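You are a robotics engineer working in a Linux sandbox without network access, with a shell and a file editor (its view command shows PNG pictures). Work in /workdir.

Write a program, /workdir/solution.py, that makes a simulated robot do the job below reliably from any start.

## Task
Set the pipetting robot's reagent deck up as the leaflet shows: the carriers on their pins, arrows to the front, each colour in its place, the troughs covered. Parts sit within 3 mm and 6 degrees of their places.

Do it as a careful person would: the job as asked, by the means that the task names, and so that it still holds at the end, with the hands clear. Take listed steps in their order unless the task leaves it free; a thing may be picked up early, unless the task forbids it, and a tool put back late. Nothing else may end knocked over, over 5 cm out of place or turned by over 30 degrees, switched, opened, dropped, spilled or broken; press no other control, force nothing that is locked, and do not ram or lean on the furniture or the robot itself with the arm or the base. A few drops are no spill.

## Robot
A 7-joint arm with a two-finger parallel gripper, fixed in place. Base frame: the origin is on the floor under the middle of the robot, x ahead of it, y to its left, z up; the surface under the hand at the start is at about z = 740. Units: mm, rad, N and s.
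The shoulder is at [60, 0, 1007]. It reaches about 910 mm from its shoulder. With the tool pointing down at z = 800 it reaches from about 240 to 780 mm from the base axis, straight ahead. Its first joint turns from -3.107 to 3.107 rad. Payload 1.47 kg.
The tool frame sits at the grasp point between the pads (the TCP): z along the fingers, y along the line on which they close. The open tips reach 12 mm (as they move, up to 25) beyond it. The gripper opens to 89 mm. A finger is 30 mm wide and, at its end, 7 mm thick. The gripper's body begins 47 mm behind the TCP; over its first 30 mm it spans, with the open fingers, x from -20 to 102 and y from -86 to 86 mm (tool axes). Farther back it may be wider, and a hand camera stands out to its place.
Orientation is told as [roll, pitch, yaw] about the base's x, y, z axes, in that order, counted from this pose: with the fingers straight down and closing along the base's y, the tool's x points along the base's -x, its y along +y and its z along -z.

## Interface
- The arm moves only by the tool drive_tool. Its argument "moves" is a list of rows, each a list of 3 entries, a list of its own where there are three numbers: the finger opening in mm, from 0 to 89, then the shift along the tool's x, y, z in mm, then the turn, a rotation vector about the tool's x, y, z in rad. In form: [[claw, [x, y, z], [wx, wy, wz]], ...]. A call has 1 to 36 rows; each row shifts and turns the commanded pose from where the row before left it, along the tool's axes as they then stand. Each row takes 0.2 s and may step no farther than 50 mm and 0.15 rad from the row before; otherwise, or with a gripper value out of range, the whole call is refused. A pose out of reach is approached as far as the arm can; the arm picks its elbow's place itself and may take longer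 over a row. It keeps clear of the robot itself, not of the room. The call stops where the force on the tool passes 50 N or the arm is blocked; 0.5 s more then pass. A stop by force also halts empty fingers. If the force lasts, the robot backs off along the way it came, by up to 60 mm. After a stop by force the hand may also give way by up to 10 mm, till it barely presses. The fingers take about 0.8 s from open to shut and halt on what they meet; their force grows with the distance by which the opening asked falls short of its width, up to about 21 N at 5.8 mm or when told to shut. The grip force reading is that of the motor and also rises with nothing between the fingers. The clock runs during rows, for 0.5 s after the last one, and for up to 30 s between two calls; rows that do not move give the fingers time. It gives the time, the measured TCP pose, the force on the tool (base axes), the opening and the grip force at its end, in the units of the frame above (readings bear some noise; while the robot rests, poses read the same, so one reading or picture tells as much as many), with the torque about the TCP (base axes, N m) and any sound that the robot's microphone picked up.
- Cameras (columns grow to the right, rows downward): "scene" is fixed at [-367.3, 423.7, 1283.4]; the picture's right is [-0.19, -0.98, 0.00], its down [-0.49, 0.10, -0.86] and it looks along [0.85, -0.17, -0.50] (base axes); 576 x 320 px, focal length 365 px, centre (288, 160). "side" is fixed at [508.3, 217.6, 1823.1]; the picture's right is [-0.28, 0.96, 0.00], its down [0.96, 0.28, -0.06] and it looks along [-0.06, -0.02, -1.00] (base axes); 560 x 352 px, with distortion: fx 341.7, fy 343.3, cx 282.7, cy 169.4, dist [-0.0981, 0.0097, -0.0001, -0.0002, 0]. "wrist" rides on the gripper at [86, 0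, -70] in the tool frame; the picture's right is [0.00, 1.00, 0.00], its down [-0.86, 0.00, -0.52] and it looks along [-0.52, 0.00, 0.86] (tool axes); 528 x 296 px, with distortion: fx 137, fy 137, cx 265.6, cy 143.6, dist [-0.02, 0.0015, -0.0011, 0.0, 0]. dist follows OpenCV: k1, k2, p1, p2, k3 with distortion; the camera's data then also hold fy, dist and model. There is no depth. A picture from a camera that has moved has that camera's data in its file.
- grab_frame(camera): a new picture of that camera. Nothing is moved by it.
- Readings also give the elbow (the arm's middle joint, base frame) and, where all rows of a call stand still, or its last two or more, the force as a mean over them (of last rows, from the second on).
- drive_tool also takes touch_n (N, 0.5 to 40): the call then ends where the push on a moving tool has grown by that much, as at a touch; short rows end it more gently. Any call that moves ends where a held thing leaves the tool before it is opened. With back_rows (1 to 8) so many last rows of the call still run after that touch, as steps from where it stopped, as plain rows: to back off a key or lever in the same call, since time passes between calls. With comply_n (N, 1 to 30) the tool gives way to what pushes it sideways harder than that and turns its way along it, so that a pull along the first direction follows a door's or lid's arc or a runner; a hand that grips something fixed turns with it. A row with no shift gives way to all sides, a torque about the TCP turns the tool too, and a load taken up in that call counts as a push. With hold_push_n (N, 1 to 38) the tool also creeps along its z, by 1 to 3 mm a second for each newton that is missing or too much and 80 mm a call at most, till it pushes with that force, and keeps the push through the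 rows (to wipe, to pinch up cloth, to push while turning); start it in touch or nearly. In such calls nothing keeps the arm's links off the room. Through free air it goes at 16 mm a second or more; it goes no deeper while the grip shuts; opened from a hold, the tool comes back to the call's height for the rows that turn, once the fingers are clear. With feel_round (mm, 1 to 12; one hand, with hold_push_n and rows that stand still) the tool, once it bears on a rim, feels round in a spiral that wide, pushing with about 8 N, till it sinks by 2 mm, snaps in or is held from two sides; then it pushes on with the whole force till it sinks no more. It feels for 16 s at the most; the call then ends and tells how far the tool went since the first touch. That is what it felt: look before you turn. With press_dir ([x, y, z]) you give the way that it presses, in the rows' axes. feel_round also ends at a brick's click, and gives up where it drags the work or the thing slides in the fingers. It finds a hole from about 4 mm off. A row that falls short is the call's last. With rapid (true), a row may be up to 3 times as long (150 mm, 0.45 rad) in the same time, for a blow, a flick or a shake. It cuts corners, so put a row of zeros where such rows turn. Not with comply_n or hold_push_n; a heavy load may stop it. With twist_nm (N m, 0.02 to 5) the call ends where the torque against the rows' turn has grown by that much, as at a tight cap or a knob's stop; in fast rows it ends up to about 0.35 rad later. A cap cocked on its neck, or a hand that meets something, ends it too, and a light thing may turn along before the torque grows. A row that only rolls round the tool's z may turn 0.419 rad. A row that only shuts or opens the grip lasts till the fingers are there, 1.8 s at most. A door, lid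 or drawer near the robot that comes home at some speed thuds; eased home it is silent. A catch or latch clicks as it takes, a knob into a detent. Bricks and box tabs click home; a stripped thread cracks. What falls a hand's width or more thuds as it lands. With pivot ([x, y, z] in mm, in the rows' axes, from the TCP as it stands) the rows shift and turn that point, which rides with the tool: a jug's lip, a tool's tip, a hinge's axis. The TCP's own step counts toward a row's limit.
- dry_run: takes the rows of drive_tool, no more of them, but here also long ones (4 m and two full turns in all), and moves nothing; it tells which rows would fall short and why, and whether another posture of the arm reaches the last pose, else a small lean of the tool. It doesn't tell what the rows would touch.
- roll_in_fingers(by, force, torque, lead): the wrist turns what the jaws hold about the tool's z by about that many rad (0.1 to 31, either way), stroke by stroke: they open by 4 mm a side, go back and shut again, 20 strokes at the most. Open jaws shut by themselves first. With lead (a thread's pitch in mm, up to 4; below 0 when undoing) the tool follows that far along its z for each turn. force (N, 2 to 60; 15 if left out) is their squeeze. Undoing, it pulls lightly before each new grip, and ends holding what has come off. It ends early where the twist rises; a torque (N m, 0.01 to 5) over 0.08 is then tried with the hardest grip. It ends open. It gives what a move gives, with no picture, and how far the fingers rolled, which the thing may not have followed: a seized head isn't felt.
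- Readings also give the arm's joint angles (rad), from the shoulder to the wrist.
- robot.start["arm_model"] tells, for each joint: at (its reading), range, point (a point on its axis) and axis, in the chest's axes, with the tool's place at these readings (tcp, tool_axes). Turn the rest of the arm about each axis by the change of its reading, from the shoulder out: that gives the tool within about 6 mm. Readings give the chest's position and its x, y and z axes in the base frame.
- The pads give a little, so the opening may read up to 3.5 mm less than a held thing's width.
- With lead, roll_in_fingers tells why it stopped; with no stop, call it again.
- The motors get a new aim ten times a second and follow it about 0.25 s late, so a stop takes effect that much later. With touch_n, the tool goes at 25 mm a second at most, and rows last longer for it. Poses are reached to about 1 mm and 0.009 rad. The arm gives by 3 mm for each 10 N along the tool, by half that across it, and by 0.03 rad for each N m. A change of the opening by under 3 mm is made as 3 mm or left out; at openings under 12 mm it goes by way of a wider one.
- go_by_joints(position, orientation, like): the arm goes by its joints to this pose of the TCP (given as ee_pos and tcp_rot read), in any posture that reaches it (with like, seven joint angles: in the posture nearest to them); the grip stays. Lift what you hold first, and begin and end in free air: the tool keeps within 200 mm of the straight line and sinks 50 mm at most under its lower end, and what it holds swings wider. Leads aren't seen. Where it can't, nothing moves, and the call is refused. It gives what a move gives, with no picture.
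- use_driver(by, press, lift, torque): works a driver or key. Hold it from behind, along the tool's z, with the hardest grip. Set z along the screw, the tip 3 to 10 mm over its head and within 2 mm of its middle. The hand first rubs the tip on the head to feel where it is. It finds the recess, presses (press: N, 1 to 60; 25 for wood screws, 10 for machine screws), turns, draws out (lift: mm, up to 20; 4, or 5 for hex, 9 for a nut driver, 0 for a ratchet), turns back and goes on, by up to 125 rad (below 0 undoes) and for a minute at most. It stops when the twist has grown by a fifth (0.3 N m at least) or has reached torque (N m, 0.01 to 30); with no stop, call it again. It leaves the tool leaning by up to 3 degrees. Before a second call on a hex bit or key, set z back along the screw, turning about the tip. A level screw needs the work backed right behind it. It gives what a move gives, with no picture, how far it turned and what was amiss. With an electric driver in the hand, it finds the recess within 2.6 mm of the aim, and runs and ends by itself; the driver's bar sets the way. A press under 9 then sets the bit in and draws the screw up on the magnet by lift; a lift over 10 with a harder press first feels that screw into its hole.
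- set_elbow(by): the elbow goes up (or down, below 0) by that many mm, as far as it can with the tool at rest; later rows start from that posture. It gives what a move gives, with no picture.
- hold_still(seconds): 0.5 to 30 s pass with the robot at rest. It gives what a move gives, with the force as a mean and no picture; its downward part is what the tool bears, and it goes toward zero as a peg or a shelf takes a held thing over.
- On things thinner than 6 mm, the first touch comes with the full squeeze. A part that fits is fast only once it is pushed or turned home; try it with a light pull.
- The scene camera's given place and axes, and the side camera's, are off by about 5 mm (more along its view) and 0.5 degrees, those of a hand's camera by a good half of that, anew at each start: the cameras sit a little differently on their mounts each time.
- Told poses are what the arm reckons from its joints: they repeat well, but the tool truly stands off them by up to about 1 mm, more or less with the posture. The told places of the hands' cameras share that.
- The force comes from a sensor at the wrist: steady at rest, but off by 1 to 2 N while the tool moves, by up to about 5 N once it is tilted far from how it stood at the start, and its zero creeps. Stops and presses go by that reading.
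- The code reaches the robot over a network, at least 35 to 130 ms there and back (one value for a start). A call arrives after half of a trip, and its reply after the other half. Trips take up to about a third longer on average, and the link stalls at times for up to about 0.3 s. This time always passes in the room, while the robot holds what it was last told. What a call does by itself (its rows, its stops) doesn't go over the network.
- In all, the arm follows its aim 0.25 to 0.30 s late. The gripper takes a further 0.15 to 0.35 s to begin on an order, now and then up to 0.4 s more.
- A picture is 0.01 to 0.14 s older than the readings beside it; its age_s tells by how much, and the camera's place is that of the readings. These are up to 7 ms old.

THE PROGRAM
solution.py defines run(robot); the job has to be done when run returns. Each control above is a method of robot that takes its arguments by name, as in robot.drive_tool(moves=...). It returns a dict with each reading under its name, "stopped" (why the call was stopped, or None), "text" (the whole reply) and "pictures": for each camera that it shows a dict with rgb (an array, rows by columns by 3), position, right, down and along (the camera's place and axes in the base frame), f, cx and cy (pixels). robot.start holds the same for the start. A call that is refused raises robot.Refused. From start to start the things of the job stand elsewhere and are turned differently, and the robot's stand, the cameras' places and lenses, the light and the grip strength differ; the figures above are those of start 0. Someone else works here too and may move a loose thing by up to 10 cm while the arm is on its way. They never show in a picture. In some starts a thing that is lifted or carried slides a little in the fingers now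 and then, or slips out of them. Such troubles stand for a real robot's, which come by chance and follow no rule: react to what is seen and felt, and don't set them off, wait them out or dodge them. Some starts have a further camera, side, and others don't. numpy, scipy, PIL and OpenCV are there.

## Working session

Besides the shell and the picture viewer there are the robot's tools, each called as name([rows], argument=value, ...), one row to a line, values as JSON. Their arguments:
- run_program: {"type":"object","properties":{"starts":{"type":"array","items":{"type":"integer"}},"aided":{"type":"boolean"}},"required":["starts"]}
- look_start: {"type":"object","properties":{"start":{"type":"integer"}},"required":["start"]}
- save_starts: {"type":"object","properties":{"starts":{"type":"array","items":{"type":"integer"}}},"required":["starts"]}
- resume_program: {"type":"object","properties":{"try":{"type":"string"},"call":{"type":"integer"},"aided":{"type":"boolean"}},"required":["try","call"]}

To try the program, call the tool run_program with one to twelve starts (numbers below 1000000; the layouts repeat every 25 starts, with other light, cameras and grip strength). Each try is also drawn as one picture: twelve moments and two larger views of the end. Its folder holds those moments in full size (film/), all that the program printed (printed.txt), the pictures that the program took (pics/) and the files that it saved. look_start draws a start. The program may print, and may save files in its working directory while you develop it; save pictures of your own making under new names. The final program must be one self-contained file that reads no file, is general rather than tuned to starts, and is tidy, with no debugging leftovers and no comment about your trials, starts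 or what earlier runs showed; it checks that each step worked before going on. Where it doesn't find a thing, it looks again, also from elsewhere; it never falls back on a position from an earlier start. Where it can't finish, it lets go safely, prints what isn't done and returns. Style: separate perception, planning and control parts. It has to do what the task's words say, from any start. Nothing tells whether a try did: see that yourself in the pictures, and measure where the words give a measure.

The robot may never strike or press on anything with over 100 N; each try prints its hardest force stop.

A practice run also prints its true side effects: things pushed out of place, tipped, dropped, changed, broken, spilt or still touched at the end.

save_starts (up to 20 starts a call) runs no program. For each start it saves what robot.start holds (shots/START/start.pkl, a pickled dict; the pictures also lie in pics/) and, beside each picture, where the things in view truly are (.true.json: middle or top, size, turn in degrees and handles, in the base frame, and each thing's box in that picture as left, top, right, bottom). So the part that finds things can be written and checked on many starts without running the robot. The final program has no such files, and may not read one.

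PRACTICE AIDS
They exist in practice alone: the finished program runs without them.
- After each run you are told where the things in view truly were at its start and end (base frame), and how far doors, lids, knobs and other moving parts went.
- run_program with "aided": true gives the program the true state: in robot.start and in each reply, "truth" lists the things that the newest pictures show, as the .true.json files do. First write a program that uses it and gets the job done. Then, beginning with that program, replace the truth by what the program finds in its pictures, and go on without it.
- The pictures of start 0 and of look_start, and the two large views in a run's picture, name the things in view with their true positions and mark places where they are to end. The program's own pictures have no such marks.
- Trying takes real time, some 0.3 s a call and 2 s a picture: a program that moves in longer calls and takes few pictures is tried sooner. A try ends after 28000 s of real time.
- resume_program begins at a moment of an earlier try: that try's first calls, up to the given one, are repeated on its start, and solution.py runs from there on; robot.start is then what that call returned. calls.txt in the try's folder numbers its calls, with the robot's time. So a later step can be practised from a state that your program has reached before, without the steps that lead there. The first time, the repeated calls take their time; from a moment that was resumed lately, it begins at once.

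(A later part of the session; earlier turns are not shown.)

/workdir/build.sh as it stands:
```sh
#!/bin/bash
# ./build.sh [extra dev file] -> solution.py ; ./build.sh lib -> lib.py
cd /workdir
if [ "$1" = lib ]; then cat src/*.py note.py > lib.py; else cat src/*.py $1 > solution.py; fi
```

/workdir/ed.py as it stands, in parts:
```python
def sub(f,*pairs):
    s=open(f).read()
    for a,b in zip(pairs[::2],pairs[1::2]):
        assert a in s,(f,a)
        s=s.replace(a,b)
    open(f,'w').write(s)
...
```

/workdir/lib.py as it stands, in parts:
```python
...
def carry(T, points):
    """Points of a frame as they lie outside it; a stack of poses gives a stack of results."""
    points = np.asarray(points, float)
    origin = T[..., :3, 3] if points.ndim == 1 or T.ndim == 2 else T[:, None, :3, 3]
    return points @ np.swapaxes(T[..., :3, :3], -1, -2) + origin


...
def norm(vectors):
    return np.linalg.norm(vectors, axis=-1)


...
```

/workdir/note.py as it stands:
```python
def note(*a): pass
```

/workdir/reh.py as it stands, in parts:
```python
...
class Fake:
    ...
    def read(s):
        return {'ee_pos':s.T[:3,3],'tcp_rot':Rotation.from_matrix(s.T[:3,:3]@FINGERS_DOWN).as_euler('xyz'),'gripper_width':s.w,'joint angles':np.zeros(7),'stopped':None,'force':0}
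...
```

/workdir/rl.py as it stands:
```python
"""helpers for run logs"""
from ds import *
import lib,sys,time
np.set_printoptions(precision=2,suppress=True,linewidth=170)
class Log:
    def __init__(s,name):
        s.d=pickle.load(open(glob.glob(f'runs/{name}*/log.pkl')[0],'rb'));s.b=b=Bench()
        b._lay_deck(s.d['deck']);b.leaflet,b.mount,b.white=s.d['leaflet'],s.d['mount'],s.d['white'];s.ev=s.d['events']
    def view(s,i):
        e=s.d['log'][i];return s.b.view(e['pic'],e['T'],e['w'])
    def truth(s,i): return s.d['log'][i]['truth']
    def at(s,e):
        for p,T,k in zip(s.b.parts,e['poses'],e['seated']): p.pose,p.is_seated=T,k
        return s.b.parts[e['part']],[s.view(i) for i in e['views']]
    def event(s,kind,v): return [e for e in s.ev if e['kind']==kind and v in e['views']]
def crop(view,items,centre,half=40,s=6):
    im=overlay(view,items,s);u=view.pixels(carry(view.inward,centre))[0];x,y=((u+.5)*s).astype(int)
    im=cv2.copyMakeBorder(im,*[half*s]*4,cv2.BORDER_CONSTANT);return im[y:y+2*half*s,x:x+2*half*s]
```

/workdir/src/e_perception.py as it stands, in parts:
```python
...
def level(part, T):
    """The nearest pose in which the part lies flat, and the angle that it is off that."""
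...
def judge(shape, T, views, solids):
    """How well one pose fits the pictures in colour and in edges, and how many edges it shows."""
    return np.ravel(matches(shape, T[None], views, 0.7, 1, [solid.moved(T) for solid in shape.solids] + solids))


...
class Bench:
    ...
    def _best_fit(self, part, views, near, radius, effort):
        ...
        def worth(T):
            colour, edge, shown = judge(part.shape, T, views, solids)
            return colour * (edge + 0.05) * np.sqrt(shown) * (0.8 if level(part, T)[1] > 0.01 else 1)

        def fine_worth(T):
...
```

run_program(starts=[416,415,421,401], aided=true)

```text
start 416: the program ran to its end; ended at 1023 s after 409 calls; force stops 0; side effects: none; picture: runs/031_start416/film.png
truly, at the start (base frame, mm): deck plate middle [491.0, 251.0, 761.0], turned -45.0 degrees; trough carrier middle [233.0, 509.0, 758.0], turned -45.0 degrees; vial carrier middle [289.0, 454.0, 758.0], turned -45.0 degrees; tip carrier middle [351.0, 391.0, 758.0], turned -45.0 degrees; reagent trough middle [665.0, 177.0, 768.0], turned -45.0 degrees; trough lid middle [658.0, 46.0, 759.0], turned -176.0 degrees; reagent trough middle [707.0, 134.0, 768.0], turned -45.0 degrees; trough lid middle [724.0, -110.0, 757.0], turned -88.0 degrees; dye vial middle [433.0, 63.0, 769.0], turned -134.0 degrees; dye vial middle [885.0, 115.0, 769.0], turned -79.0 degrees; dye vial middle [626.0, -93.0, 777.0], turned -2.0 degrees; dye vial middle [675.0, -30.0, 777.0], turned -30.0 degrees; pipette tip rack middle [764.0, -53.0, 771.0], turned 48.0 degrees; used tip cup middle [855.0, 7.0, 771.0], turned -117.0 degrees; deck kit board middle [481.0, 240.0, 752.0], turned -45.0 degrees; deck leaflet middle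 [686.0, 460.0, 873.0], turned -36.0 degrees
truly, at the end (base frame, mm): deck plate middle [491.0, 251.0, 761.0], turned -45.0 degrees; trough carrier middle [433.0, 310.0, 773.0], turned -45.0 degrees; vial carrier middle [492.0, 251.0, 773.0], turned -45.0 degrees; tip carrier middle [550.0, 193.0, 773.0], turned -45.0 degrees; reagent trough middle [409.0, 285.0, 788.0], turned 135.0 degrees; trough lid middle [409.0, 285.0, 812.0], turned 135.0 degrees; reagent trough middle [458.0, 335.0, 788.0], turned 135.0 degrees; trough lid middle [724.0, -110.0, 757.0], turned -88.0 degrees; dye vial middle [454.0, 213.0, 797.0], turned 173.0 degrees; dye vial middle [885.0, 115.0, 769.0], turned -79.0 degrees; dye vial middle [627.0, -93.0, 777.0], turned -2.0 degrees; dye vial middle [675.0, -30.0, 777.0], turned -30.0 degrees; pipette tip rack middle [764.0, -53.0, 771.0], turned 48.0 degrees; used tip cup middle [578.0, 222.0, 795.0], turned 41.0 degrees; deck kit board middle [481.0, 240.0, 752.0], turned -45.0 degrees; deck leaflet middle [686.0, 460.0, 873.0], turned -36.0 degrees
[408] INSPECT; [409] The deck is set up.
rss 629 calls 409 pics 124 cpu 211 sim 1022.5 j3 -0.78 0.89

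start 415: the program ran to its end; ended at 1142 s after 428 calls; force stops 0; side effects: none; picture: runs/031_start415/film.png
truly, at the start (base frame, mm): deck plate middle [456.0, 216.0, 761.0], turned -45.0 degrees; trough carrier middle [212.0, 529.0, 758.0], turned 144.0 degrees; vial carrier middle [253.0, 419.0, 758.0], turned -45.0 degrees; tip carrier middle [316.0, 356.0, 758.0], turned -45.0 degrees; reagent trough middle [629.0, 141.0, 768.0], turned -45.0 degrees; trough lid middle [784.0, -22.0, 759.0], turned 15.0 degrees; reagent trough middle [734.0, 59.0, 768.0], turned 32.0 degrees; trough lid middle [791.0, 114.0, 751.0], turned 57.0 degrees; dye vial middle [782.0, 201.0, 769.0], turned -44.0 degrees; dye vial middle [735.0, 173.0, 769.0], turned -101.0 degrees; dye vial middle [380.0, 99.0, 777.0], turned 154.0 degrees; dye vial middle [532.0, -111.0, 769.0], turned -154.0 degrees; pipette tip rack middle [732.0, -83.0, 771.0], turned -112.0 degrees; used tip cup middle [615.0, -38.0, 775.0], turned -111.0 degrees; deck kit board middle [445.0, 205.0, 752.0], turned -45.0 degrees
truly, at the end (base frame, mm): deck plate middle [456.0, 216.0, 761.0], turned -45.0 degrees; trough carrier middle [399.0, 274.0, 773.0], turned -45.0 degrees; vial carrier middle [456.0, 216.0, 773.0], turned -45.0 degrees; tip carrier middle [514.0, 158.0, 773.0], turned -45.0 degrees; reagent trough middle [374.0, 249.0, 788.0], turned 135.0 degrees; trough lid middle [373.0, 249.0, 812.0], turned -45.0 degrees; reagent trough middle [423.0, 299.0, 788.0], turned -45.0 degrees; trough lid middle [791.0, 114.0, 751.0], turned 57.0 degrees; dye vial middle [418.0, 178.0, 797.0], turned 147.0 degrees; dye vial middle [735.0, 173.0, 769.0], turned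 -101.0 degrees; dye vial middle [380.0, 99.0, 777.0], turned 154.0 degrees; dye vial middle [532.0, -111.0, 769.0], turned -154.0 degrees; pipette tip rack middle [732.0, -83.0, 771.0], turned -112.0 degrees; used tip cup middle [543.0, 186.0, 795.0], turned 176.0 degrees; deck kit board middle [446.0, 205.0, 752.0], turned -45.0 degrees; deck leaflet middle [639.0, 430.0, 873.0], turned -51.0 degrees
[51] tip carrier: it slipped out of the fingers; [260] brown trough: it slipped out of the fingers; [427] INSPECT; [428] The deck is set up.
rss 623 calls 428 pics 129 cpu 219 sim 1141.7 j3 -0.33 0.95

start 421: the program ran to its end; ended at 1058 s after 411 calls; force stops 0; side effects: none; picture: runs/031_start421/film.png
truly, at the start (base frame, mm): deck plate middle [425.0, -120.0, 761.0], turned -90.0 degrees; trough carrier middle [463.0, 272.0, 758.0], turned 116.0 degrees; vial carrier middle [425.0, 167.0, 758.0], turned -90.0 degrees; tip carrier middle [425.0, 78.0, 758.0], turned -90.0 degrees; reagent trough middle [495.0, -295.0, 768.0], turned -90.0 degrees; trough lid middle [370.0, -385.0, 759.0], turned 75.0 degrees; reagent trough middle [495.0, -355.0, 768.0], turned -90.0 degrees; trough lid middle [563.0, -420.0, 755.0], turned 160.0 degrees; dye vial middle [409.0, -337.0, 777.0], turned -115.0 degrees; dye vial middle [266.0, -478.0, 769.0], turned 29.0 degrees; dye vial middle [404.0, -559.0, 749.0], turned 180.0 degrees; dye vial middle [252.0, -239.0, 769.0], turned -162.0 degrees; pipette tip rack middle [516.0, -503.0, 771.0], turned -84.0 degrees; used tip cup middle [398.0, -481.0, 775.0], turned -165.0 degrees; draining peg middle [311.0, -660.0, 793.0], turned -90.0 degrees; draining peg middle [359.0, -660.0, 793.0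], turned -90.0 degrees
truly, at the end (base frame, mm): deck plate middle [425.0, -120.0, 761.0], turned -90.0 degrees; trough carrier middle [425.0, -38.0, 773.0], turned -90.0 degrees; vial carrier middle [425.0, -120.0, 773.0], turned -90.0 degrees; tip carrier middle [425.0, -202.0, 773.0], turned -90.0 degrees; reagent trough middle [391.0, -38.0, 788.0], turned -89.0 degrees; trough lid middle [391.0, -38.0, 812.0], turned 91.0 degrees; reagent trough middle [461.0, -37.0, 788.0], turned 90.0 degrees; trough lid middle [563.0, -420.0, 755.0], turned 161.0 degrees; dye vial middle [372.0, -120.0, 797.0], turned -104.0 degrees; dye vial middle [266.0, -478.0, 769.0], turned 29.0 degrees; dye vial middle [404.0, -559.0, 749.0], turned 180.0 degrees; dye vial middle [252.0, -239.0, 769.0], turned -162.0 degrees; pipette tip rack middle [516.0, -503.0, 771.0], turned -84.0 degrees; used tip cup middle [466.0, -202.0, 795.0], turned 67.0 degrees; deck kit board middle [410.0, -120.0, 752.0], turned -90.0 degrees; deck leaflet middle [697.0, -129.0, 873.0], turned -93.0 degrees
[74] vial carrier: it slipped out of the fingers; [127] trough carrier: it slipped out of the fingers; [180] white trough: things have moved; [410] INSPECT; [411] The deck is set up.
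rss 624 calls 411 pics 125 cpu 226 sim 1058.2 j3 -0.84 0.41

start 401: the program ran to its end; ended at 1202 s after 420 calls; force stops 0; side effects: none; picture: runs/031_start401/film.png
truly, at the start (base frame, mm): deck plate middle [475.0, 380.0, 761.0], turned -90.0 degrees; trough carrier middle [458.0, 761.0, 758.0], turned 87.0 degrees; vial carrier middle [475.0, 667.0, 758.0], turned -90.0 degrees; tip carrier middle [475.0, 578.0, 758.0], turned -90.0 degrees; reagent trough middle [531.0, 192.0, 768.0], turned 167.0 degrees; trough lid middle [642.0, 0.0, 751.0], turned -168.0 degrees; reagent trough middle [544.0, 88.0, 768.0], turned -12.0 degrees; trough lid middle [417.0, 138.0, 759.0], turned -146.0 degrees; dye vial middle [336.0, 206.0, 777.0], turned -37.0 degrees; dye vial middle [297.0, 273.0, 769.0], turned -6.0 degrees; dye vial middle [455.0, -59.0, 749.0], turned 177.0 degrees; dye vial middle [314.0, 21.0, 769.0], turned 164.0 degrees; pipette tip rack middle [697.0, 98.0, 763.0], turned -17.0 degrees; used tip cup middle [304.0, 105.0, 767.0], turned -128.0 degrees; draining peg middle [409.0, -160.0, 793.0], turned -90.0 degrees; draining peg middle [361.0, -160.0, 793.0], turned -90.0 degrees
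truly, at the end (base frame, mm): deck plate middle [475.0, 380.0, 761.0], turned -90.0 degrees; trough carrier middle [474.0, 462.0, 773.0], turned -90.0 degrees; vial carrier middle [475.0, 380.0, 773.0], turned -90.0 degrees; tip carrier middle [475.0, 298.0, 773.0], turned -90.0 degrees; reagent trough middle [439.0, 461.0, 788.0], turned -90.0 degrees; trough lid middle [642.0, 0.0, 751.0], turned -168.0 degrees; reagent trough middle [509.0, 462.0, 788.0], turned -90.0 degrees; trough lid middle [417.0, 138.0, 759.0], turned -146.0 degrees; dye vial middle [336.0, 206.0, 777.0], turned -37.0 degrees; dye vial middle [297.0, 273.0, 769.0], turned -6.0 degrees; dye vial middle [455.0, -59.0, 749.0], turned 177.0 degrees; dye vial middle [314.0, 21.0, 769.0], turned 164.0 degrees; pipette tip rack middle [442.0, 298.0, 791.0], turned 91.0 degrees; used tip cup middle [516.0, 298.0, 795.0], turned -162.0 degrees; deck kit board middle [460.0, 380.0, 752.0], turned -90.0 degrees; deck leaflet middle [754.0, 398.0, 873.0], turned -85.0 degrees
[419] INSPECT; [420] The deck is set up.
rss 632 calls 420 pics 124 cpu 268 sim 1201.7 j3 -0.74 0.46
```

```bash
cd /workdir && for s in 416 415 421 401; do echo == $s; grep -E "TUMBLE|plan |STOPPED|SHORT|ASKEW|^[a-z]" runs/031_start$s/dev.txt | cut -c1-150; done; grep -h "sh-\?[0-9]" runs/031_*/dev.txt | awk '{print}' | grep -E "tilt (1[0-9][0-9]|[5-9][0-9])|/(1[0-9][0-9]|[5-9][0-9])" | cut -c1-230
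```

```text
== 416
  [40] plan tip carrier seat w56 lean 0.00->0.00 tw 0 grip [ 0.  0. 27.] cost 0.30
  [63] plan vial carrier seat w34 lean 0.00->0.00 tw 0 grip [ 0.  0. 27.] cost 0.34
  [88] plan trough carrier seat w40 lean 0.00->0.00 tw 0 grip [ 0.  0. 29.] cost 0.30
  [111] plan white trough PARK w28 lean 0.79->0.79 tw 0 grip [  0. -23.  43.] cost 1.27
  TUMBLE white trough [0. 1. 0.] True
  [135] plan white trough PARK w28 lean 0.52->1.05 tw 0 grip [ 0. 23.  7.] cost 1.29
  TUMBLE white trough [-0.  0. -1.] True
  TUMBLED white trough up [-0.  0. -1.] z [ 0. -0. -1.]
  [156] plan white trough PARK w28 lean 1.05->0.52 tw 0 grip [ 0. 23.  7.] cost 4.72
  [181] plan white trough seat w28 lean 1.05->0.52 tw 0 grip [ 0. 17. 49.] cost 1.94
  [205] plan brown trough PARK w58 lean 1.05->0.52 tw 0 grip [15.  0. 44.] cost 2.11
  TUMBLE brown trough [-1.  0.  0.] True
  TUMBLED brown trough up [ 1. -0. -0.] z [ 0.26  0.97 -0.  ]
  [237] plan brown trough PARK w58 lean 0.52->1.05 tw 0 grip [18. -0. 31.] cost 3.23
  [257] plan brown trough seat w28 lean 0.00->0.00 tw 0 grip [ 0.  0. 50.] cost 0.37
  TUMBLE lid of the white trough [-1.  0.  0.] False
  TUMBLED lid of the white trough up [0. 0. 1.] z [-0. -0.  1.]
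  [286] plan lid of the white trough seat w12 lean 0.00->0.00 tw 0 grip [ 0.  0. 41.] cost 0.71
  [310] plan red vial PARK w18 lean 0.79->0.79 tw 0 grip [-0. 22. 61.] cost 2.13
  TUMBLE red vial [0. 1. 0.] True
  TUMBLED red vial up [0. 1. 0.] z [ 0.71 -0.7   0.  ]
  [335] plan red vial seat w18 lean 0.79->0.79 tw 0 grip [ 0. 23. 54.] cost 4.07
  [359] plan used tip cup PARK w38 lean 0.78->0.52 tw 0 grip [  0. -12.  34.] cost 0.98
  TUMBLE used tip cup [0. 1. 0.] True
  [370] STOPPED drive_tool: stopped in row 6: the held thing left the tool; the commanded pose is  | f [0.4, -0.3, 0.9] w 0.0 j [1.267, 0.588, -0.093,
  TUMBLE setback it slipped out of the fingers
  TUMBLED used tip cup up [ 0.   -1.    0.05] z [0.25 0.97 0.05]
  [383] plan used tip cup seat w38 lean 0.53->1.05 tw 0 grip [  0. -14.  50.] cost 2.35
== 415
  [40] plan tip carrier seat w56 lean 0.00->0.00 tw 0 grip [ 0.  0. 27.] cost 0.30
  [49] STOPPED drive_tool: stopped in row 4: the held thing left the tool; the commanded pose is  | f [0.0, -0.1, -0.1] w 25.2 j [0.852, 0.091, -0.026
tip carrier: it slipped out of the fingers
  [61] plan tip carrier seat w56 lean 0.00->0.00 tw 0 grip [ 0.  0. 27.] cost 0.33
  [84] plan vial carrier seat w34 lean 0.00->0.00 tw 0 grip [ 0.  0. 27.] cost 0.31
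  [107] plan trough carrier seat w40 lean 0.00->0.00 tw 0 grip [ 0.  0. 29.] cost 0.87
  [107] plan trough carrier seat w40 lean 0.26->0.26 tw 0 grip [ 0.  6. 32.] cost 0.63
  [131] plan white trough PARK w28 lean 0.79->0.79 tw 0 grip [  0. -23.  43.] cost 1.27
  TUMBLE white trough [0. 1. 0.] True
  [154] plan white trough PARK w28 lean 0.52->1.05 tw 0 grip [-0. 31.  9.] cost 1.41
  TUMBLE white trough [-0.  0. -1.] True
  TUMBLED white trough up [-0. -0. -1.] z [ 0. -0. -1.]
  [176] plan white trough PARK w28 lean 1.05->0.52 tw 0 grip [ 0. 33.  1.] cost 4.90
  [201] plan white trough seat w28 lean 1.05->0.52 tw 0 grip [-0.  9. 48.] cost 1.92
  [224] plan brown trough PARK w58 lean 0.79->0.79 tw 0 grip [30. -0. 41.] cost 14.55
  TUMBLE brown trough [-1.  0.  0.] True
  TUMBLED brown trough up [1. 0. 0.] z [0.97 0.26 0.  ]
  [249] plan brown trough PARK w58 lean 0.52->1.05 tw 0 grip [18. -0. 31.] cost 3.21
  [258] STOPPED drive_tool: stopped in row 16: the held thing left the tool; the commanded pose is | f [0.4, -0.6, -0.5] w 4.4 j [1.531, 0.562, -0.271
brown trough: it slipped out of the fingers
  [270] plan brown trough seat w28 lean 0.00->0.00 tw 0 grip [ 0.  0. 50.] cost 0.38
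  TUMBLE lid of the white trough [-1.  0.  0.] False
  TUMBLED lid of the white trough up [ 0. -0.  1.] z [ 0. -0.  1.]
  [298] plan lid of the white trough seat w12 lean 0.26->0.26 tw 0 grip [ 0.  7. 41.] cost 1.50
  [324] plan red vial PARK w18 lean 0.79->0.79 tw 0 grip [-0. 22. 61.] cost 2.66
  TUMBLE red vial [0. 1. 0.] True
  TUMBLED red vial up [0. 1. 0.] z [-0.97  0.26  0.  ]
  [350] plan red vial seat w18 lean 1.05->0.52 tw 0 grip [ 0. 20. 54.] cost 3.13
  [373] plan used tip cup PARK w38 lean 0.52->1.05 tw 0 grip [ 0. 10. 44.] cost 1.33
  TUMBLE used tip cup [0. 1. 0.] True
  TUMBLED used tip cup up [-0.01  1.   -0.  ] z [-0.71  0.7  -0.  ]
  [399] plan used tip cup seat w38 lean 1.05->0.52 tw 0 grip [-0. 10. 56.] cost 1.81
  [413] STOPPED drive_tool: stopped in row 4: it sank and bears again, or is held from two sides;  | f [-0.1, -0.5, -0.5] w 37.2 j [0.253, 0.728, -0.0
== 421
  [40] plan tip carrier seat w56 lean 0.00->0.00 tw 0 grip [ 0.  0. 27.] cost 0.33
  [63] plan vial carrier seat w34 lean 0.00->0.00 tw 0 grip [ 0.  0. 27.] cost 0.34
  [72] STOPPED drive_tool: stopped in row 13: the held thing left the tool; the commanded pose is | f [0.0, -0.6, 0.0] w 0.0 j [-0.106, -0.056, -0.213
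vial carrier: it slipped out of the fingers
  [92] plan vial carrier seat w34 lean 0.62->0.00 tw 0 grip [ 0.  0. 35.] cost 0.84
  [116] plan trough carrier PARK w40 lean 0.00->0.00 tw 0 grip [ 0.  0. 29.] cost 2.18
  [125] STOPPED drive_tool: stopped in row 11: the held thing left the tool; the commanded pose is | f [-0.1, -0.6, -0.2] w 14.1 j [0.504, 0.061, -0.0
trough carrier: it slipped out of the fingers
  [133] plan trough carrier seat w40 lean 0.00->0.00 tw 0 grip [ 0.  0. 29.] cost 0.39
  [157] plan white trough PARK w28 lean 0.52->1.05 tw 0 grip [ 0. 17. 37.] cost 1.43
  TUMBLE white trough [0. 1. 0.] True
  TUMBLE setback it is not between the fingers
  TUMBLE white trough [-0.  0. -1.] False
  TUMBLED white trough up [0. 0. 1.] z [ 0. -0.  1.]
  [176] plan white trough seat w28 lean 0.00->0.00 tw 0 grip [ 0. 13. 50.] cost 0.78
white trough: things have moved
  [186] plan white trough seat w28 lean 0.00->0.00 tw 0 grip [ 0. 13. 50.] cost 0.78
  [209] plan brown trough PARK w58 lean 1.05->0.52 tw 0 grip [15.  0. 44.] cost 2.18
  TUMBLE brown trough [-1.  0.  0.] True
  TUMBLED brown trough up [ 1. -0. -0.] z [ 0.51 -0.86 -0.  ]
  [234] plan brown trough PARK w58 lean 0.52->1.05 tw 0 grip [18.  0. 45.] cost 3.71
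  [255] plan brown trough seat w28 lean 0.00->0.00 tw 0 grip [ 0.  0. 50.] cost 0.38
  TUMBLE lid of the white trough [-1.  0.  0.] False
  TUMBLED lid of the white trough up [0. 0. 1.] z [ 0. -0.  1.]
  [284] plan lid of the white trough seat w12 lean 0.00->0.00 tw 0 grip [ 0.  0. 41.] cost 1.17
  [284] plan lid of the white trough seat w12 lean 0.00->0.00 tw 0 grip [ 0.  0. 41.] cost 1.17
  [307] plan red vial PARK w18 lean 0.79->0.79 tw 0 grip [-0. 22. 61.] cost 2.31
  TUMBLE red vial [0. 1. 0.] True
  TUMBLED red vial up [-0.  1.  0.] z [-0.86 -0.51  0.  ]
  [333] plan red vial seat w18 lean 0.79->0.79 tw 0 grip [ 0. 23. 54.] cost 4.12
  [356] plan used tip cup PARK w38 lean 1.05->0.52 tw 0 grip [  0. -12.  34.] cost 1.40
  TUMBLE used tip cup [0. 1. 0.] True
  TUMBLED used tip cup up [-0. -1. -0.] z [ 0.5  -0.87 -0.  ]
  [383] plan used tip cup seat w38 lean 0.79->0.79 tw 0 grip [-0. 16. 52.] cost 2.01
== 401
  [40] plan tip carrier seat w56 lean 0.00->0.00 tw 0 grip [ -0. -13.  24.] cost 0.73
  [64] plan vial carrier seat w34 lean 0.52->0.52 tw 0 grip [ -0. -28.  32.] cost 1.86
  [90] plan trough carrier PARK w40 lean 0.79->0.79 tw 0.65 grip [ 0. 42. 33.] cost 6.49
  [97] STOPPED drive_tool: stopped in row 3: the held thing left the tool; the commanded pose is  | f [0.1, 0.0, 0.7] w 40.0 j [1.269, 1.361, -0.209, 
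  [109] plan trough carrier seat w40 lean 0.00->0.00 tw 0 grip [ 0.  6. 29.] cost 0.61
  [133] plan white trough PARK w58 lean 0.52->1.05 tw 0 grip [-23.   0.  34.] cost 2.97
  TUMBLE white trough [-1.  0.  0.] True
  TUMBLED white trough up [-1.  0. -0.] z [-0.5  -0.87 -0.  ]
  [159] plan white trough seat w58 lean 0.52->1.05 tw 0 grip [15.  0. 44.] cost 2.93
  [185] plan brown trough PARK w28 lean 0.79->0.79 tw 0 grip [ -0. -23.  34.] cost 1.17
  TUMBLE brown trough [0. 1. 0.] True
  [208] plan brown trough PARK w28 lean 0.52->1.05 tw 0 grip [ 0. 23.  7.] cost 1.26
  TUMBLE brown trough [-0.  0. -1.] True
  TUMBLED brown trough up [-0.   -0.01 -1.  ] z [-0.    0.01 -1.  ]
  [228] plan brown trough PARK w28 lean 1.05->0.52 tw 0 grip [ 0. 23.  7.] cost 4.76
  [253] plan brown trough seat w28 lean 1.05->0.52 tw 0 grip [-0.  9. 48.] cost 2.01
  [278] plan used tip cup PARK w38 lean 0.52->1.05 tw 0 grip [ 0. 12. 48.] cost 1.44
  TUMBLE used tip cup [0. 1. 0.] True
  [303] plan used tip cup PARK w38 lean 0.79->0.79 tw 0 grip [ -0. -16.   2.] cost 1.62
  TUMBLE used tip cup [-0.  0. -1.] True
  TUMBLED used tip cup up [-0. -0. -1.] z [-0.  0. -1.]
  [324] plan used tip cup PARK w38 lean 1.05->0.52 tw 0 grip [ 0. 12. 20.] cost 4.82
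  [348] plan used tip cup seat w38 lean 0.79->0.79 tw 0 grip [-0. 16. 52.] cost 1.96
  [371] plan tip rack PARK w58 lean 0.52->1.05 tw 0 grip [-18.   0.  37.] cost 1.62
  TUMBLE tip rack [-1.  0.  0.] True
  [381] STOPPED drive_tool: stopped in row 36: the held thing left the tool; the commanded pose is | f [-1.0, 0.2, -1.2] w 39.2 j [0.813, 0.464, -0.34
  TUMBLE setback it slipped out of the fingers
  TUMBLED tip rack up [-0.92  0.36  0.15] z [-0.26  0.95  0.15]
  [394] plan tip rack seat w58 lean 0.79->0.79 tw 0 grip [-13.  -0.  49.] cost 2.76
  [154] find white trough v[47, 48] @[195.  15.  21.] ERR [-0.  -0.7 -0.8] yaw 16 tilt 90/90 z[-0.5 -0.9  0. ] sh0.14@0.2 c0.93 e0.68 n50
  [159] find white trough v[47, 48, 49, 50] @[195.  15.  21.] ERR [-0.  -0.6 -0.9] yaw 88 tilt 90/90 z[-0.5 -0.9  0. ] sh0.41@0.6 sh0.15@0.2 sh0.00@0.3 c0.95 e0.69 n79
  [204] find brown trough v[61, 62] @[299.  30.  35.] ERR [-0.7 -0.4 -1.6] yaw 1 tilt 90/90 z[ 0.5  0.9 -0. ] sh1.00@0.2 c0.85 e0.55 n50
  [208] find brown trough v[61, 62, 63, 64] @[299.  30.  36.] ERR [-0.7 -0.1 -1.1] yaw 1 tilt 90/90 z[0.5 0.9 0. ] sh1.03@0.2 sh1.22@0.3 sh0.16@0.5 c0.80 e0.57 n65
  [228] find brown trough v[68, 69] @[224.  30.  25.] ERR [-0.3  0.6 -2.6] yaw 1 tilt 180/180 z[ 0.  0. -1.] sh0.00@0.9 sh0.07@0.8 c0.86 e0.69 n50
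  [247] find brown trough v[73, 74] @[287.  45.  35.] ERR [-0.6  0.2 -1.6] yaw 0 tilt 90/90 z[-0.  1.  0.] sh1.21@0.2 c0.85 e0.57 n50
  [253] find brown trough v[73, 74, 75, 76] @[287.  45.  36.] ERR [-0.4  0.2 -1.1] yaw 1 tilt 90/90 z[-0.  1.  0.] sh1.19@0.2 sh1.67@0.3 sh0.18@0.5 c0.82 e0.59 n66
  [303] find used tip cup v[87, 88, 89, 90] @[212.  28.  27.] ERR [ 0.  -0.6 -0.2] yaw -0 tilt 90/90 z[ 0.5 -0.9  0. ] sh0.42@0.5 sh0.20@0.5 c0.86 e0.61 n76
  [324] find used tip cup v[94, 95] @[285.  46.  33.] ERR [-0.1 -0.5 -2.4] yaw -0 tilt 180/180 z[ 0. -0. -1.] sh-0.06@0.9 sh-0.02@0.8 c0.85 e0.66 n46
  [348] find used tip cup v[99, 100, 101, 102] @[314.  29.  27.] ERR [-0.6 -1.1 -0.4] yaw -0 tilt 90/90 z[-0.5 -0.9  0. ] sh0.49@0.5 sh0.16@0.7 c0.89 e0.60 n76
  [150] find white trough v[48, 49] @[-212.   31.   36.] ERR [-0.6  0.3 -1.1] yaw -0 tilt 90/90 z[-0.3  1.   0. ] sh0.42@0.2 c0.94 e0.57 n50
  [154] find white trough v[48, 49, 50, 51] @[-213.   31.   36.] ERR [-0.7  0.4 -0.8] yaw -0 tilt 90/90 z[-0.3  1.   0. ] sh0.41@0.2 sh0.37@0.4 sh0.06@0.5 c0.94 e0.62 n69
  [176] find white trough v[55, 56] @[-216.   30.   26.] ERR [-0.5  0.6 -2.3] yaw 1 tilt 180/180 z[-0. -0. -1.] sh0.01@0.9 sh0.03@0.8 c0.95 e0.66 n58
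  [195] find white trough v[60, 61] @[-209.   31.   36.] ERR [-0.6  0.9 -0.5] yaw 1 tilt 90/90 z[-1.   0.2  0. ] sh0.07@0.3 c0.95 e0.59 n50
  [201] find white trough v[60, 61, 62, 63] @[-209.   31.   36.] ERR [-0.5  0.6 -0.7] yaw 1 tilt 90/90 z[-1.   0.2  0. ] sh1.22@0.5 sh0.04@0.3 sh0.05@0.4 c0.89 e0.60 n84
  [245] find brown trough v[74, 75] @[-270.   17.   20.] ERR [ 0.1  0.4 -1.5] yaw 83 tilt 90/90 z[1.  0.3 0. ] sh0.36@0.3 c0.80 e0.73 n49
  [249] find brown trough v[74, 75, 76, 77] @[-270.   17.   21.] ERR [ 0.1  0.4 -0.9] yaw -5 tilt 90/90 z[1.  0.3 0. ] sh0.41@0.3 sh1.05@0.7 sh0.30@0.5 c0.87 e0.69 n79
  [399] find used tip cup v[117, 118, 119, 120] @[-211.   30.   26.] ERR [-0.5  0.8 -1.1] yaw -0 tilt 90/90 z[-0.7  0.7  0. ] sh1.03@0.5 sh0.08@0.2 sh0.06@0.5 c0.94 e0.58 n73
  [130] find white trough v[42, 43] @[-300.  -44.   36.] ERR [ 0.1  0.3 -1.4] yaw 1 tilt 90/90 z[ 1.   0.3 -0. ] sh0.45@0.3 c0.93 e0.51 n50
  [135] find white trough v[42, 43, 44, 45] @[-300.  -44.   36.] ERR [ 0.3  0.4 -1. ] yaw 1 tilt 90/90 z[ 1.   0.3 -0. ] sh0.43@0.3 sh0.88@0.3 sh0.17@0.5 c0.91 e0.57 n64
  [156] find white trough v[49, 50] @[-300.  -44.   26.] ERR [-0.7  0.8 -2.1] yaw 0 tilt 180/180 z[-0.  0. -1.] sh-0.06@0.9 sh0.02@0.8 c0.93 e0.67 n50
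  [176] find white trough v[54, 55] @[-301.  -45.   37.] ERR [-0.   0.3 -0.6] yaw -1 tilt 90/90 z[ 0.7 -0.7 -0. ] sh0.17@0.3 c0.87 e0.53 n58
  [181] find white trough v[54, 55, 56, 57] @[-301.  -45.   36.] ERR [-0.3  0.2 -0.9] yaw -1 tilt 90/90 z[ 0.7 -0.7 -0. ] sh0.65@0.5 sh0.18@0.3 sh0.19@0.4 c0.87 e0.56 n83
  [237] find brown trough v[70, 71, 72, 73] @[-302.  -43.   22.] ERR [-0.6  0.9 -0.8] yaw 62 tilt 90/90 z[0.3 1.  0. ] sh1.33@0.7 sh0.14@0.5 c0.81 e0.61 n80
  [383] find used tip cup v[112, 113, 114, 115] @[-310.  -28.   27.] ERR [-0.3  1.  -0.6] yaw 0 tilt 90/90 z[0.3 1.  0. ] sh0.71@0.6 sh0.04@0.5 c0.94 e0.60 n76
  [229] find brown trough v[71, 72] @[-313.   30.   21.] ERR [-0.5  0.1 -1.5] yaw -3 tilt 90/90 z[ 0.5 -0.9 -0. ] sh0.67@0.4 c0.71 e0.68 n50
  [234] find brown trough v[71, 72, 73, 74] @[-313.   31.   21.] ERR [-0.1 -0.3 -0.7] yaw -30 tilt 90/90 z[ 0.5 -0.9 -0. ] sh0.67@0.4 sh0.60@0.4 sh0.42@0.5 c0.77 e0.67 n60
  [377] find used tip cup v[113, 114] @[-313.   30.   26.] ERR [ 0.3  0.5 -0.9] yaw -0 tilt 90/90 z[-0.5  0.9 -0. ] sh0.34@0.3 c0.93 e0.57 n54
  [383] find used tip cup v[113, 114, 115, 116] @[-312.   31.   27.] ERR [ 0.7  0.1 -0.2] yaw -0 tilt 90/90 z[ 0.5 -0.9  0. ] sh0.30@0.3 sh0.58@0.5 sh0.14@0.6 c0.91 e0.56 n76
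```

```bash
cd /workdir && grep -E "^\s+\[(15[0-9]|16[0-9]|17[0-9]|18[0-9])\]|TUMBLE setback|things have" runs/031_start421/dev.txt | cut -c1-220; cat sv.py
```

```text
  [153] find trough carrier v[48, 49] @[-82.   1.  32.] ERR [ 0.2  0.7 -0.6] yaw 1 tilt 0/0 home 6.55 free 6.63 c0.80 e0.55 n185
  [153] miss trough carrier [-0.2  0.9 -0.1] tilt 0.000 yaw 0.006
  [157] find white trough v[50, 51] @[175.  69.  27.] ERR [ 0.2  0.9 -0.8] yaw 1 tilt 0/0 sh1.51@0.9 sh1.28@0.9 c0.92 e0.61 n85
  [157] confirm lid of the white trough v[50] @[265. -57.  19.] ERR [-0.7  0.3  0.4] yaw -0 tilt 0/0 c0.69 e0.33 n75
  [157] confirm tip rack v[50] @[383.  91.  31.] ERR [1.7 0.6 0.1] yaw 0 tilt 0/0 c0.75 e0.25 n50
  [157] find tip rack v[50] @[383.  91.  31.] ERR [1.8 1.5 0.3] yaw 1 tilt 0/0 c0.74 e0.24 n50
  [157] plan white trough PARK w28 lean 0.52->1.05 tw 0 grip [ 0. 17. 37.] cost 1.43
  [163] confirm white trough v[53] @[175.  71.  28.] ERR [ 1.8  0.7 -0.3] yaw 1 tilt 0/0 c0.81 e0.07 n28
  TUMBLE setback it is not between the fingers
  [171] find white trough v[54, 55] @[175.  69.  27.] ERR [ 0.1  0.9 -1. ] yaw 1 tilt 0/0 sh1.55@0.9 sh1.29@0.9 c0.92 e0.64 n80
  [171] confirm tip rack v[54] @[383.  90.  31.] ERR [ 1.5  1.1 -0.2] yaw 0 tilt 0/0 c0.78 e0.25 n50
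  [171] find tip rack v[54] @[383.  91.  31.] ERR [1.8 1.4 0.4] yaw -2 tilt 0/0 c0.79 e0.23 n50
  [176] find white trough v[56, 57] @[175.  69.  27.] ERR [-0.1  0.9 -0.7] yaw 0 tilt 0/0 sh1.51@0.9 sh1.36@0.8 c0.89 e0.57 n80
  [176] confirm tip rack v[56] @[383.  90.  31.] ERR [1.4 0.7 0.1] yaw -0 tilt 0/0 c0.74 e0.22 n41
  [176] find tip rack v[56, 57] @[285. 101.  45.] ERR [11.9 99.  14.2] yaw 89 tilt 89/0 z[-0.1  1.   0. ] c0.72 e0.27 n47
  [176] NEIGHBOUR tip rack 99.5
  [176] plan white trough seat w28 lean 0.00->0.00 tw 0 grip [ 0. 13. 50.] cost 0.78
  [180] confirm tip rack v[58] @[284. 102.  45.] ERR [ 12.  100.1  14.1] yaw 87 tilt 89/0 z[-0.1  1.   0. ] c0.18 e0.11 n63
  [180] find tip rack v[58] @[384.  90.  30.] ERR [ 1.4  0.1 -0.5] yaw 0 tilt 0/0 c0.85 e0.32 n48
  [180] NEIGHBOUR tip rack 100.6
white trough: things have moved
  [186] find white trough v[59, 60] @[175.  69.  27.] ERR [ 0.1  0.8 -0.9] yaw 1 tilt 0/0 sh1.52@0.9 sh1.31@0.9 c0.91 e0.63 n80
  [186] confirm tip rack v[59] @[383.  90.  30.] ERR [ 1.4  0.7 -0.5] yaw 0 tilt 0/0 c0.81 e0.24 n38
  [186] find tip rack v[59] @[383.  91.  31.] ERR [1.6 1.4 0.4] yaw 0 tilt 0/0 c0.81 e0.24 n50
  [186] plan white trough seat w28 lean 0.00->0.00 tw 0 grip [ 0. 13. 50.] cost 0.78
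"""sv.py run:v[:part] ... : crops of logged views round the part of the event that used them"""
from rl import *
out=[];logs={}
for a in sys.argv[1:]:
    n,v=a.split(':');v=int(v);L=logs.setdefault(n,None) or Log(n);logs[n]=L
    es=[e for e in L.ev if v in e['views'] and e['T'] is not None];e=min(es,key=lambda e:norm(e['T'][:3,3]-L.view(v).eye)+len(e['views']));p,_=L.at(e);V=L.view(v)
    u=V.pixels(carry(V.inward@e['T'],p.shape.middle))[0];x,y=u.astype(int);h=48
    im=cv2.copyMakeBorder(np.clip(V.rgb*170/V.white.mean(),0,255).astype(np.uint8),h,h,h,h,cv2.BORDER_CONSTANT)[y:y+2*h,x:x+2*h,::-1]
    im=cv2.resize(im,None,fx=4,fy=4,interpolation=cv2.INTER_CUBIC);cv2.putText(im,a[-8:],(4,16),0,.6,(0,255,255),2);out.append(im)
cv2.imwrite('v/a.png',mosaic(out,4))
```

```bash
cd /workdir && export OMP_NUM_THREADS=1 OPENBLAS_NUM_THREADS=1 && python3 - <<'E'
from ed import sub
sub('src/e_perception.py','''            colour, edge, shown = judge(part.shape, T, views, solids)
            return colour * (edge + 0.05) * np.sqrt(shown) * (0.8 if level(part, T)[1] > 0.01 else 1)
''','''            """Parts mostly lie level, and mostly where they were."""
            colour, edge, shown = judge(part.shape, T, views, solids)
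            has_stayed = part.pose is not None and norm(carry(T, part.shape.middle) - part.middle) < 25
            odds = (0.8 if level(part, T)[1] > 0.01 else 1) * (1.25 if has_stayed else 1)
            return colour * (edge + 0.05) * np.sqrt(shown) * odds
''')
E
./build.sh lib; python3 sv.py 031_start421:53 031_start421:56 031_start421:52 031_start421:58
```

```text
(no output)
```

View /workdir/v/a.png

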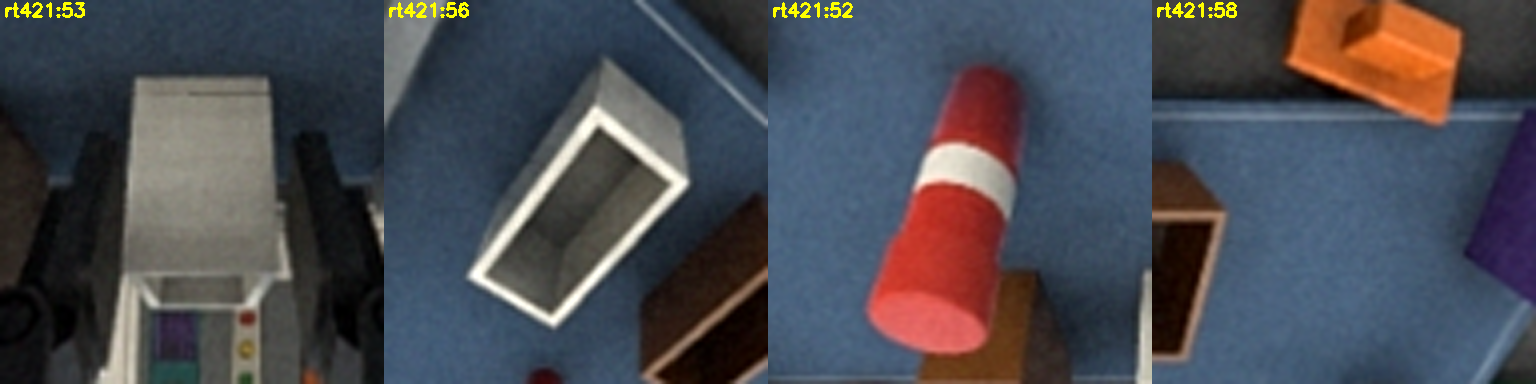

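```bash
cd /workdir && ./build.sh dev.py && python3 -c "import ast;ast.parse(open('solution.py').read())" && cp -r src src_032
```

```text
(no output)
```

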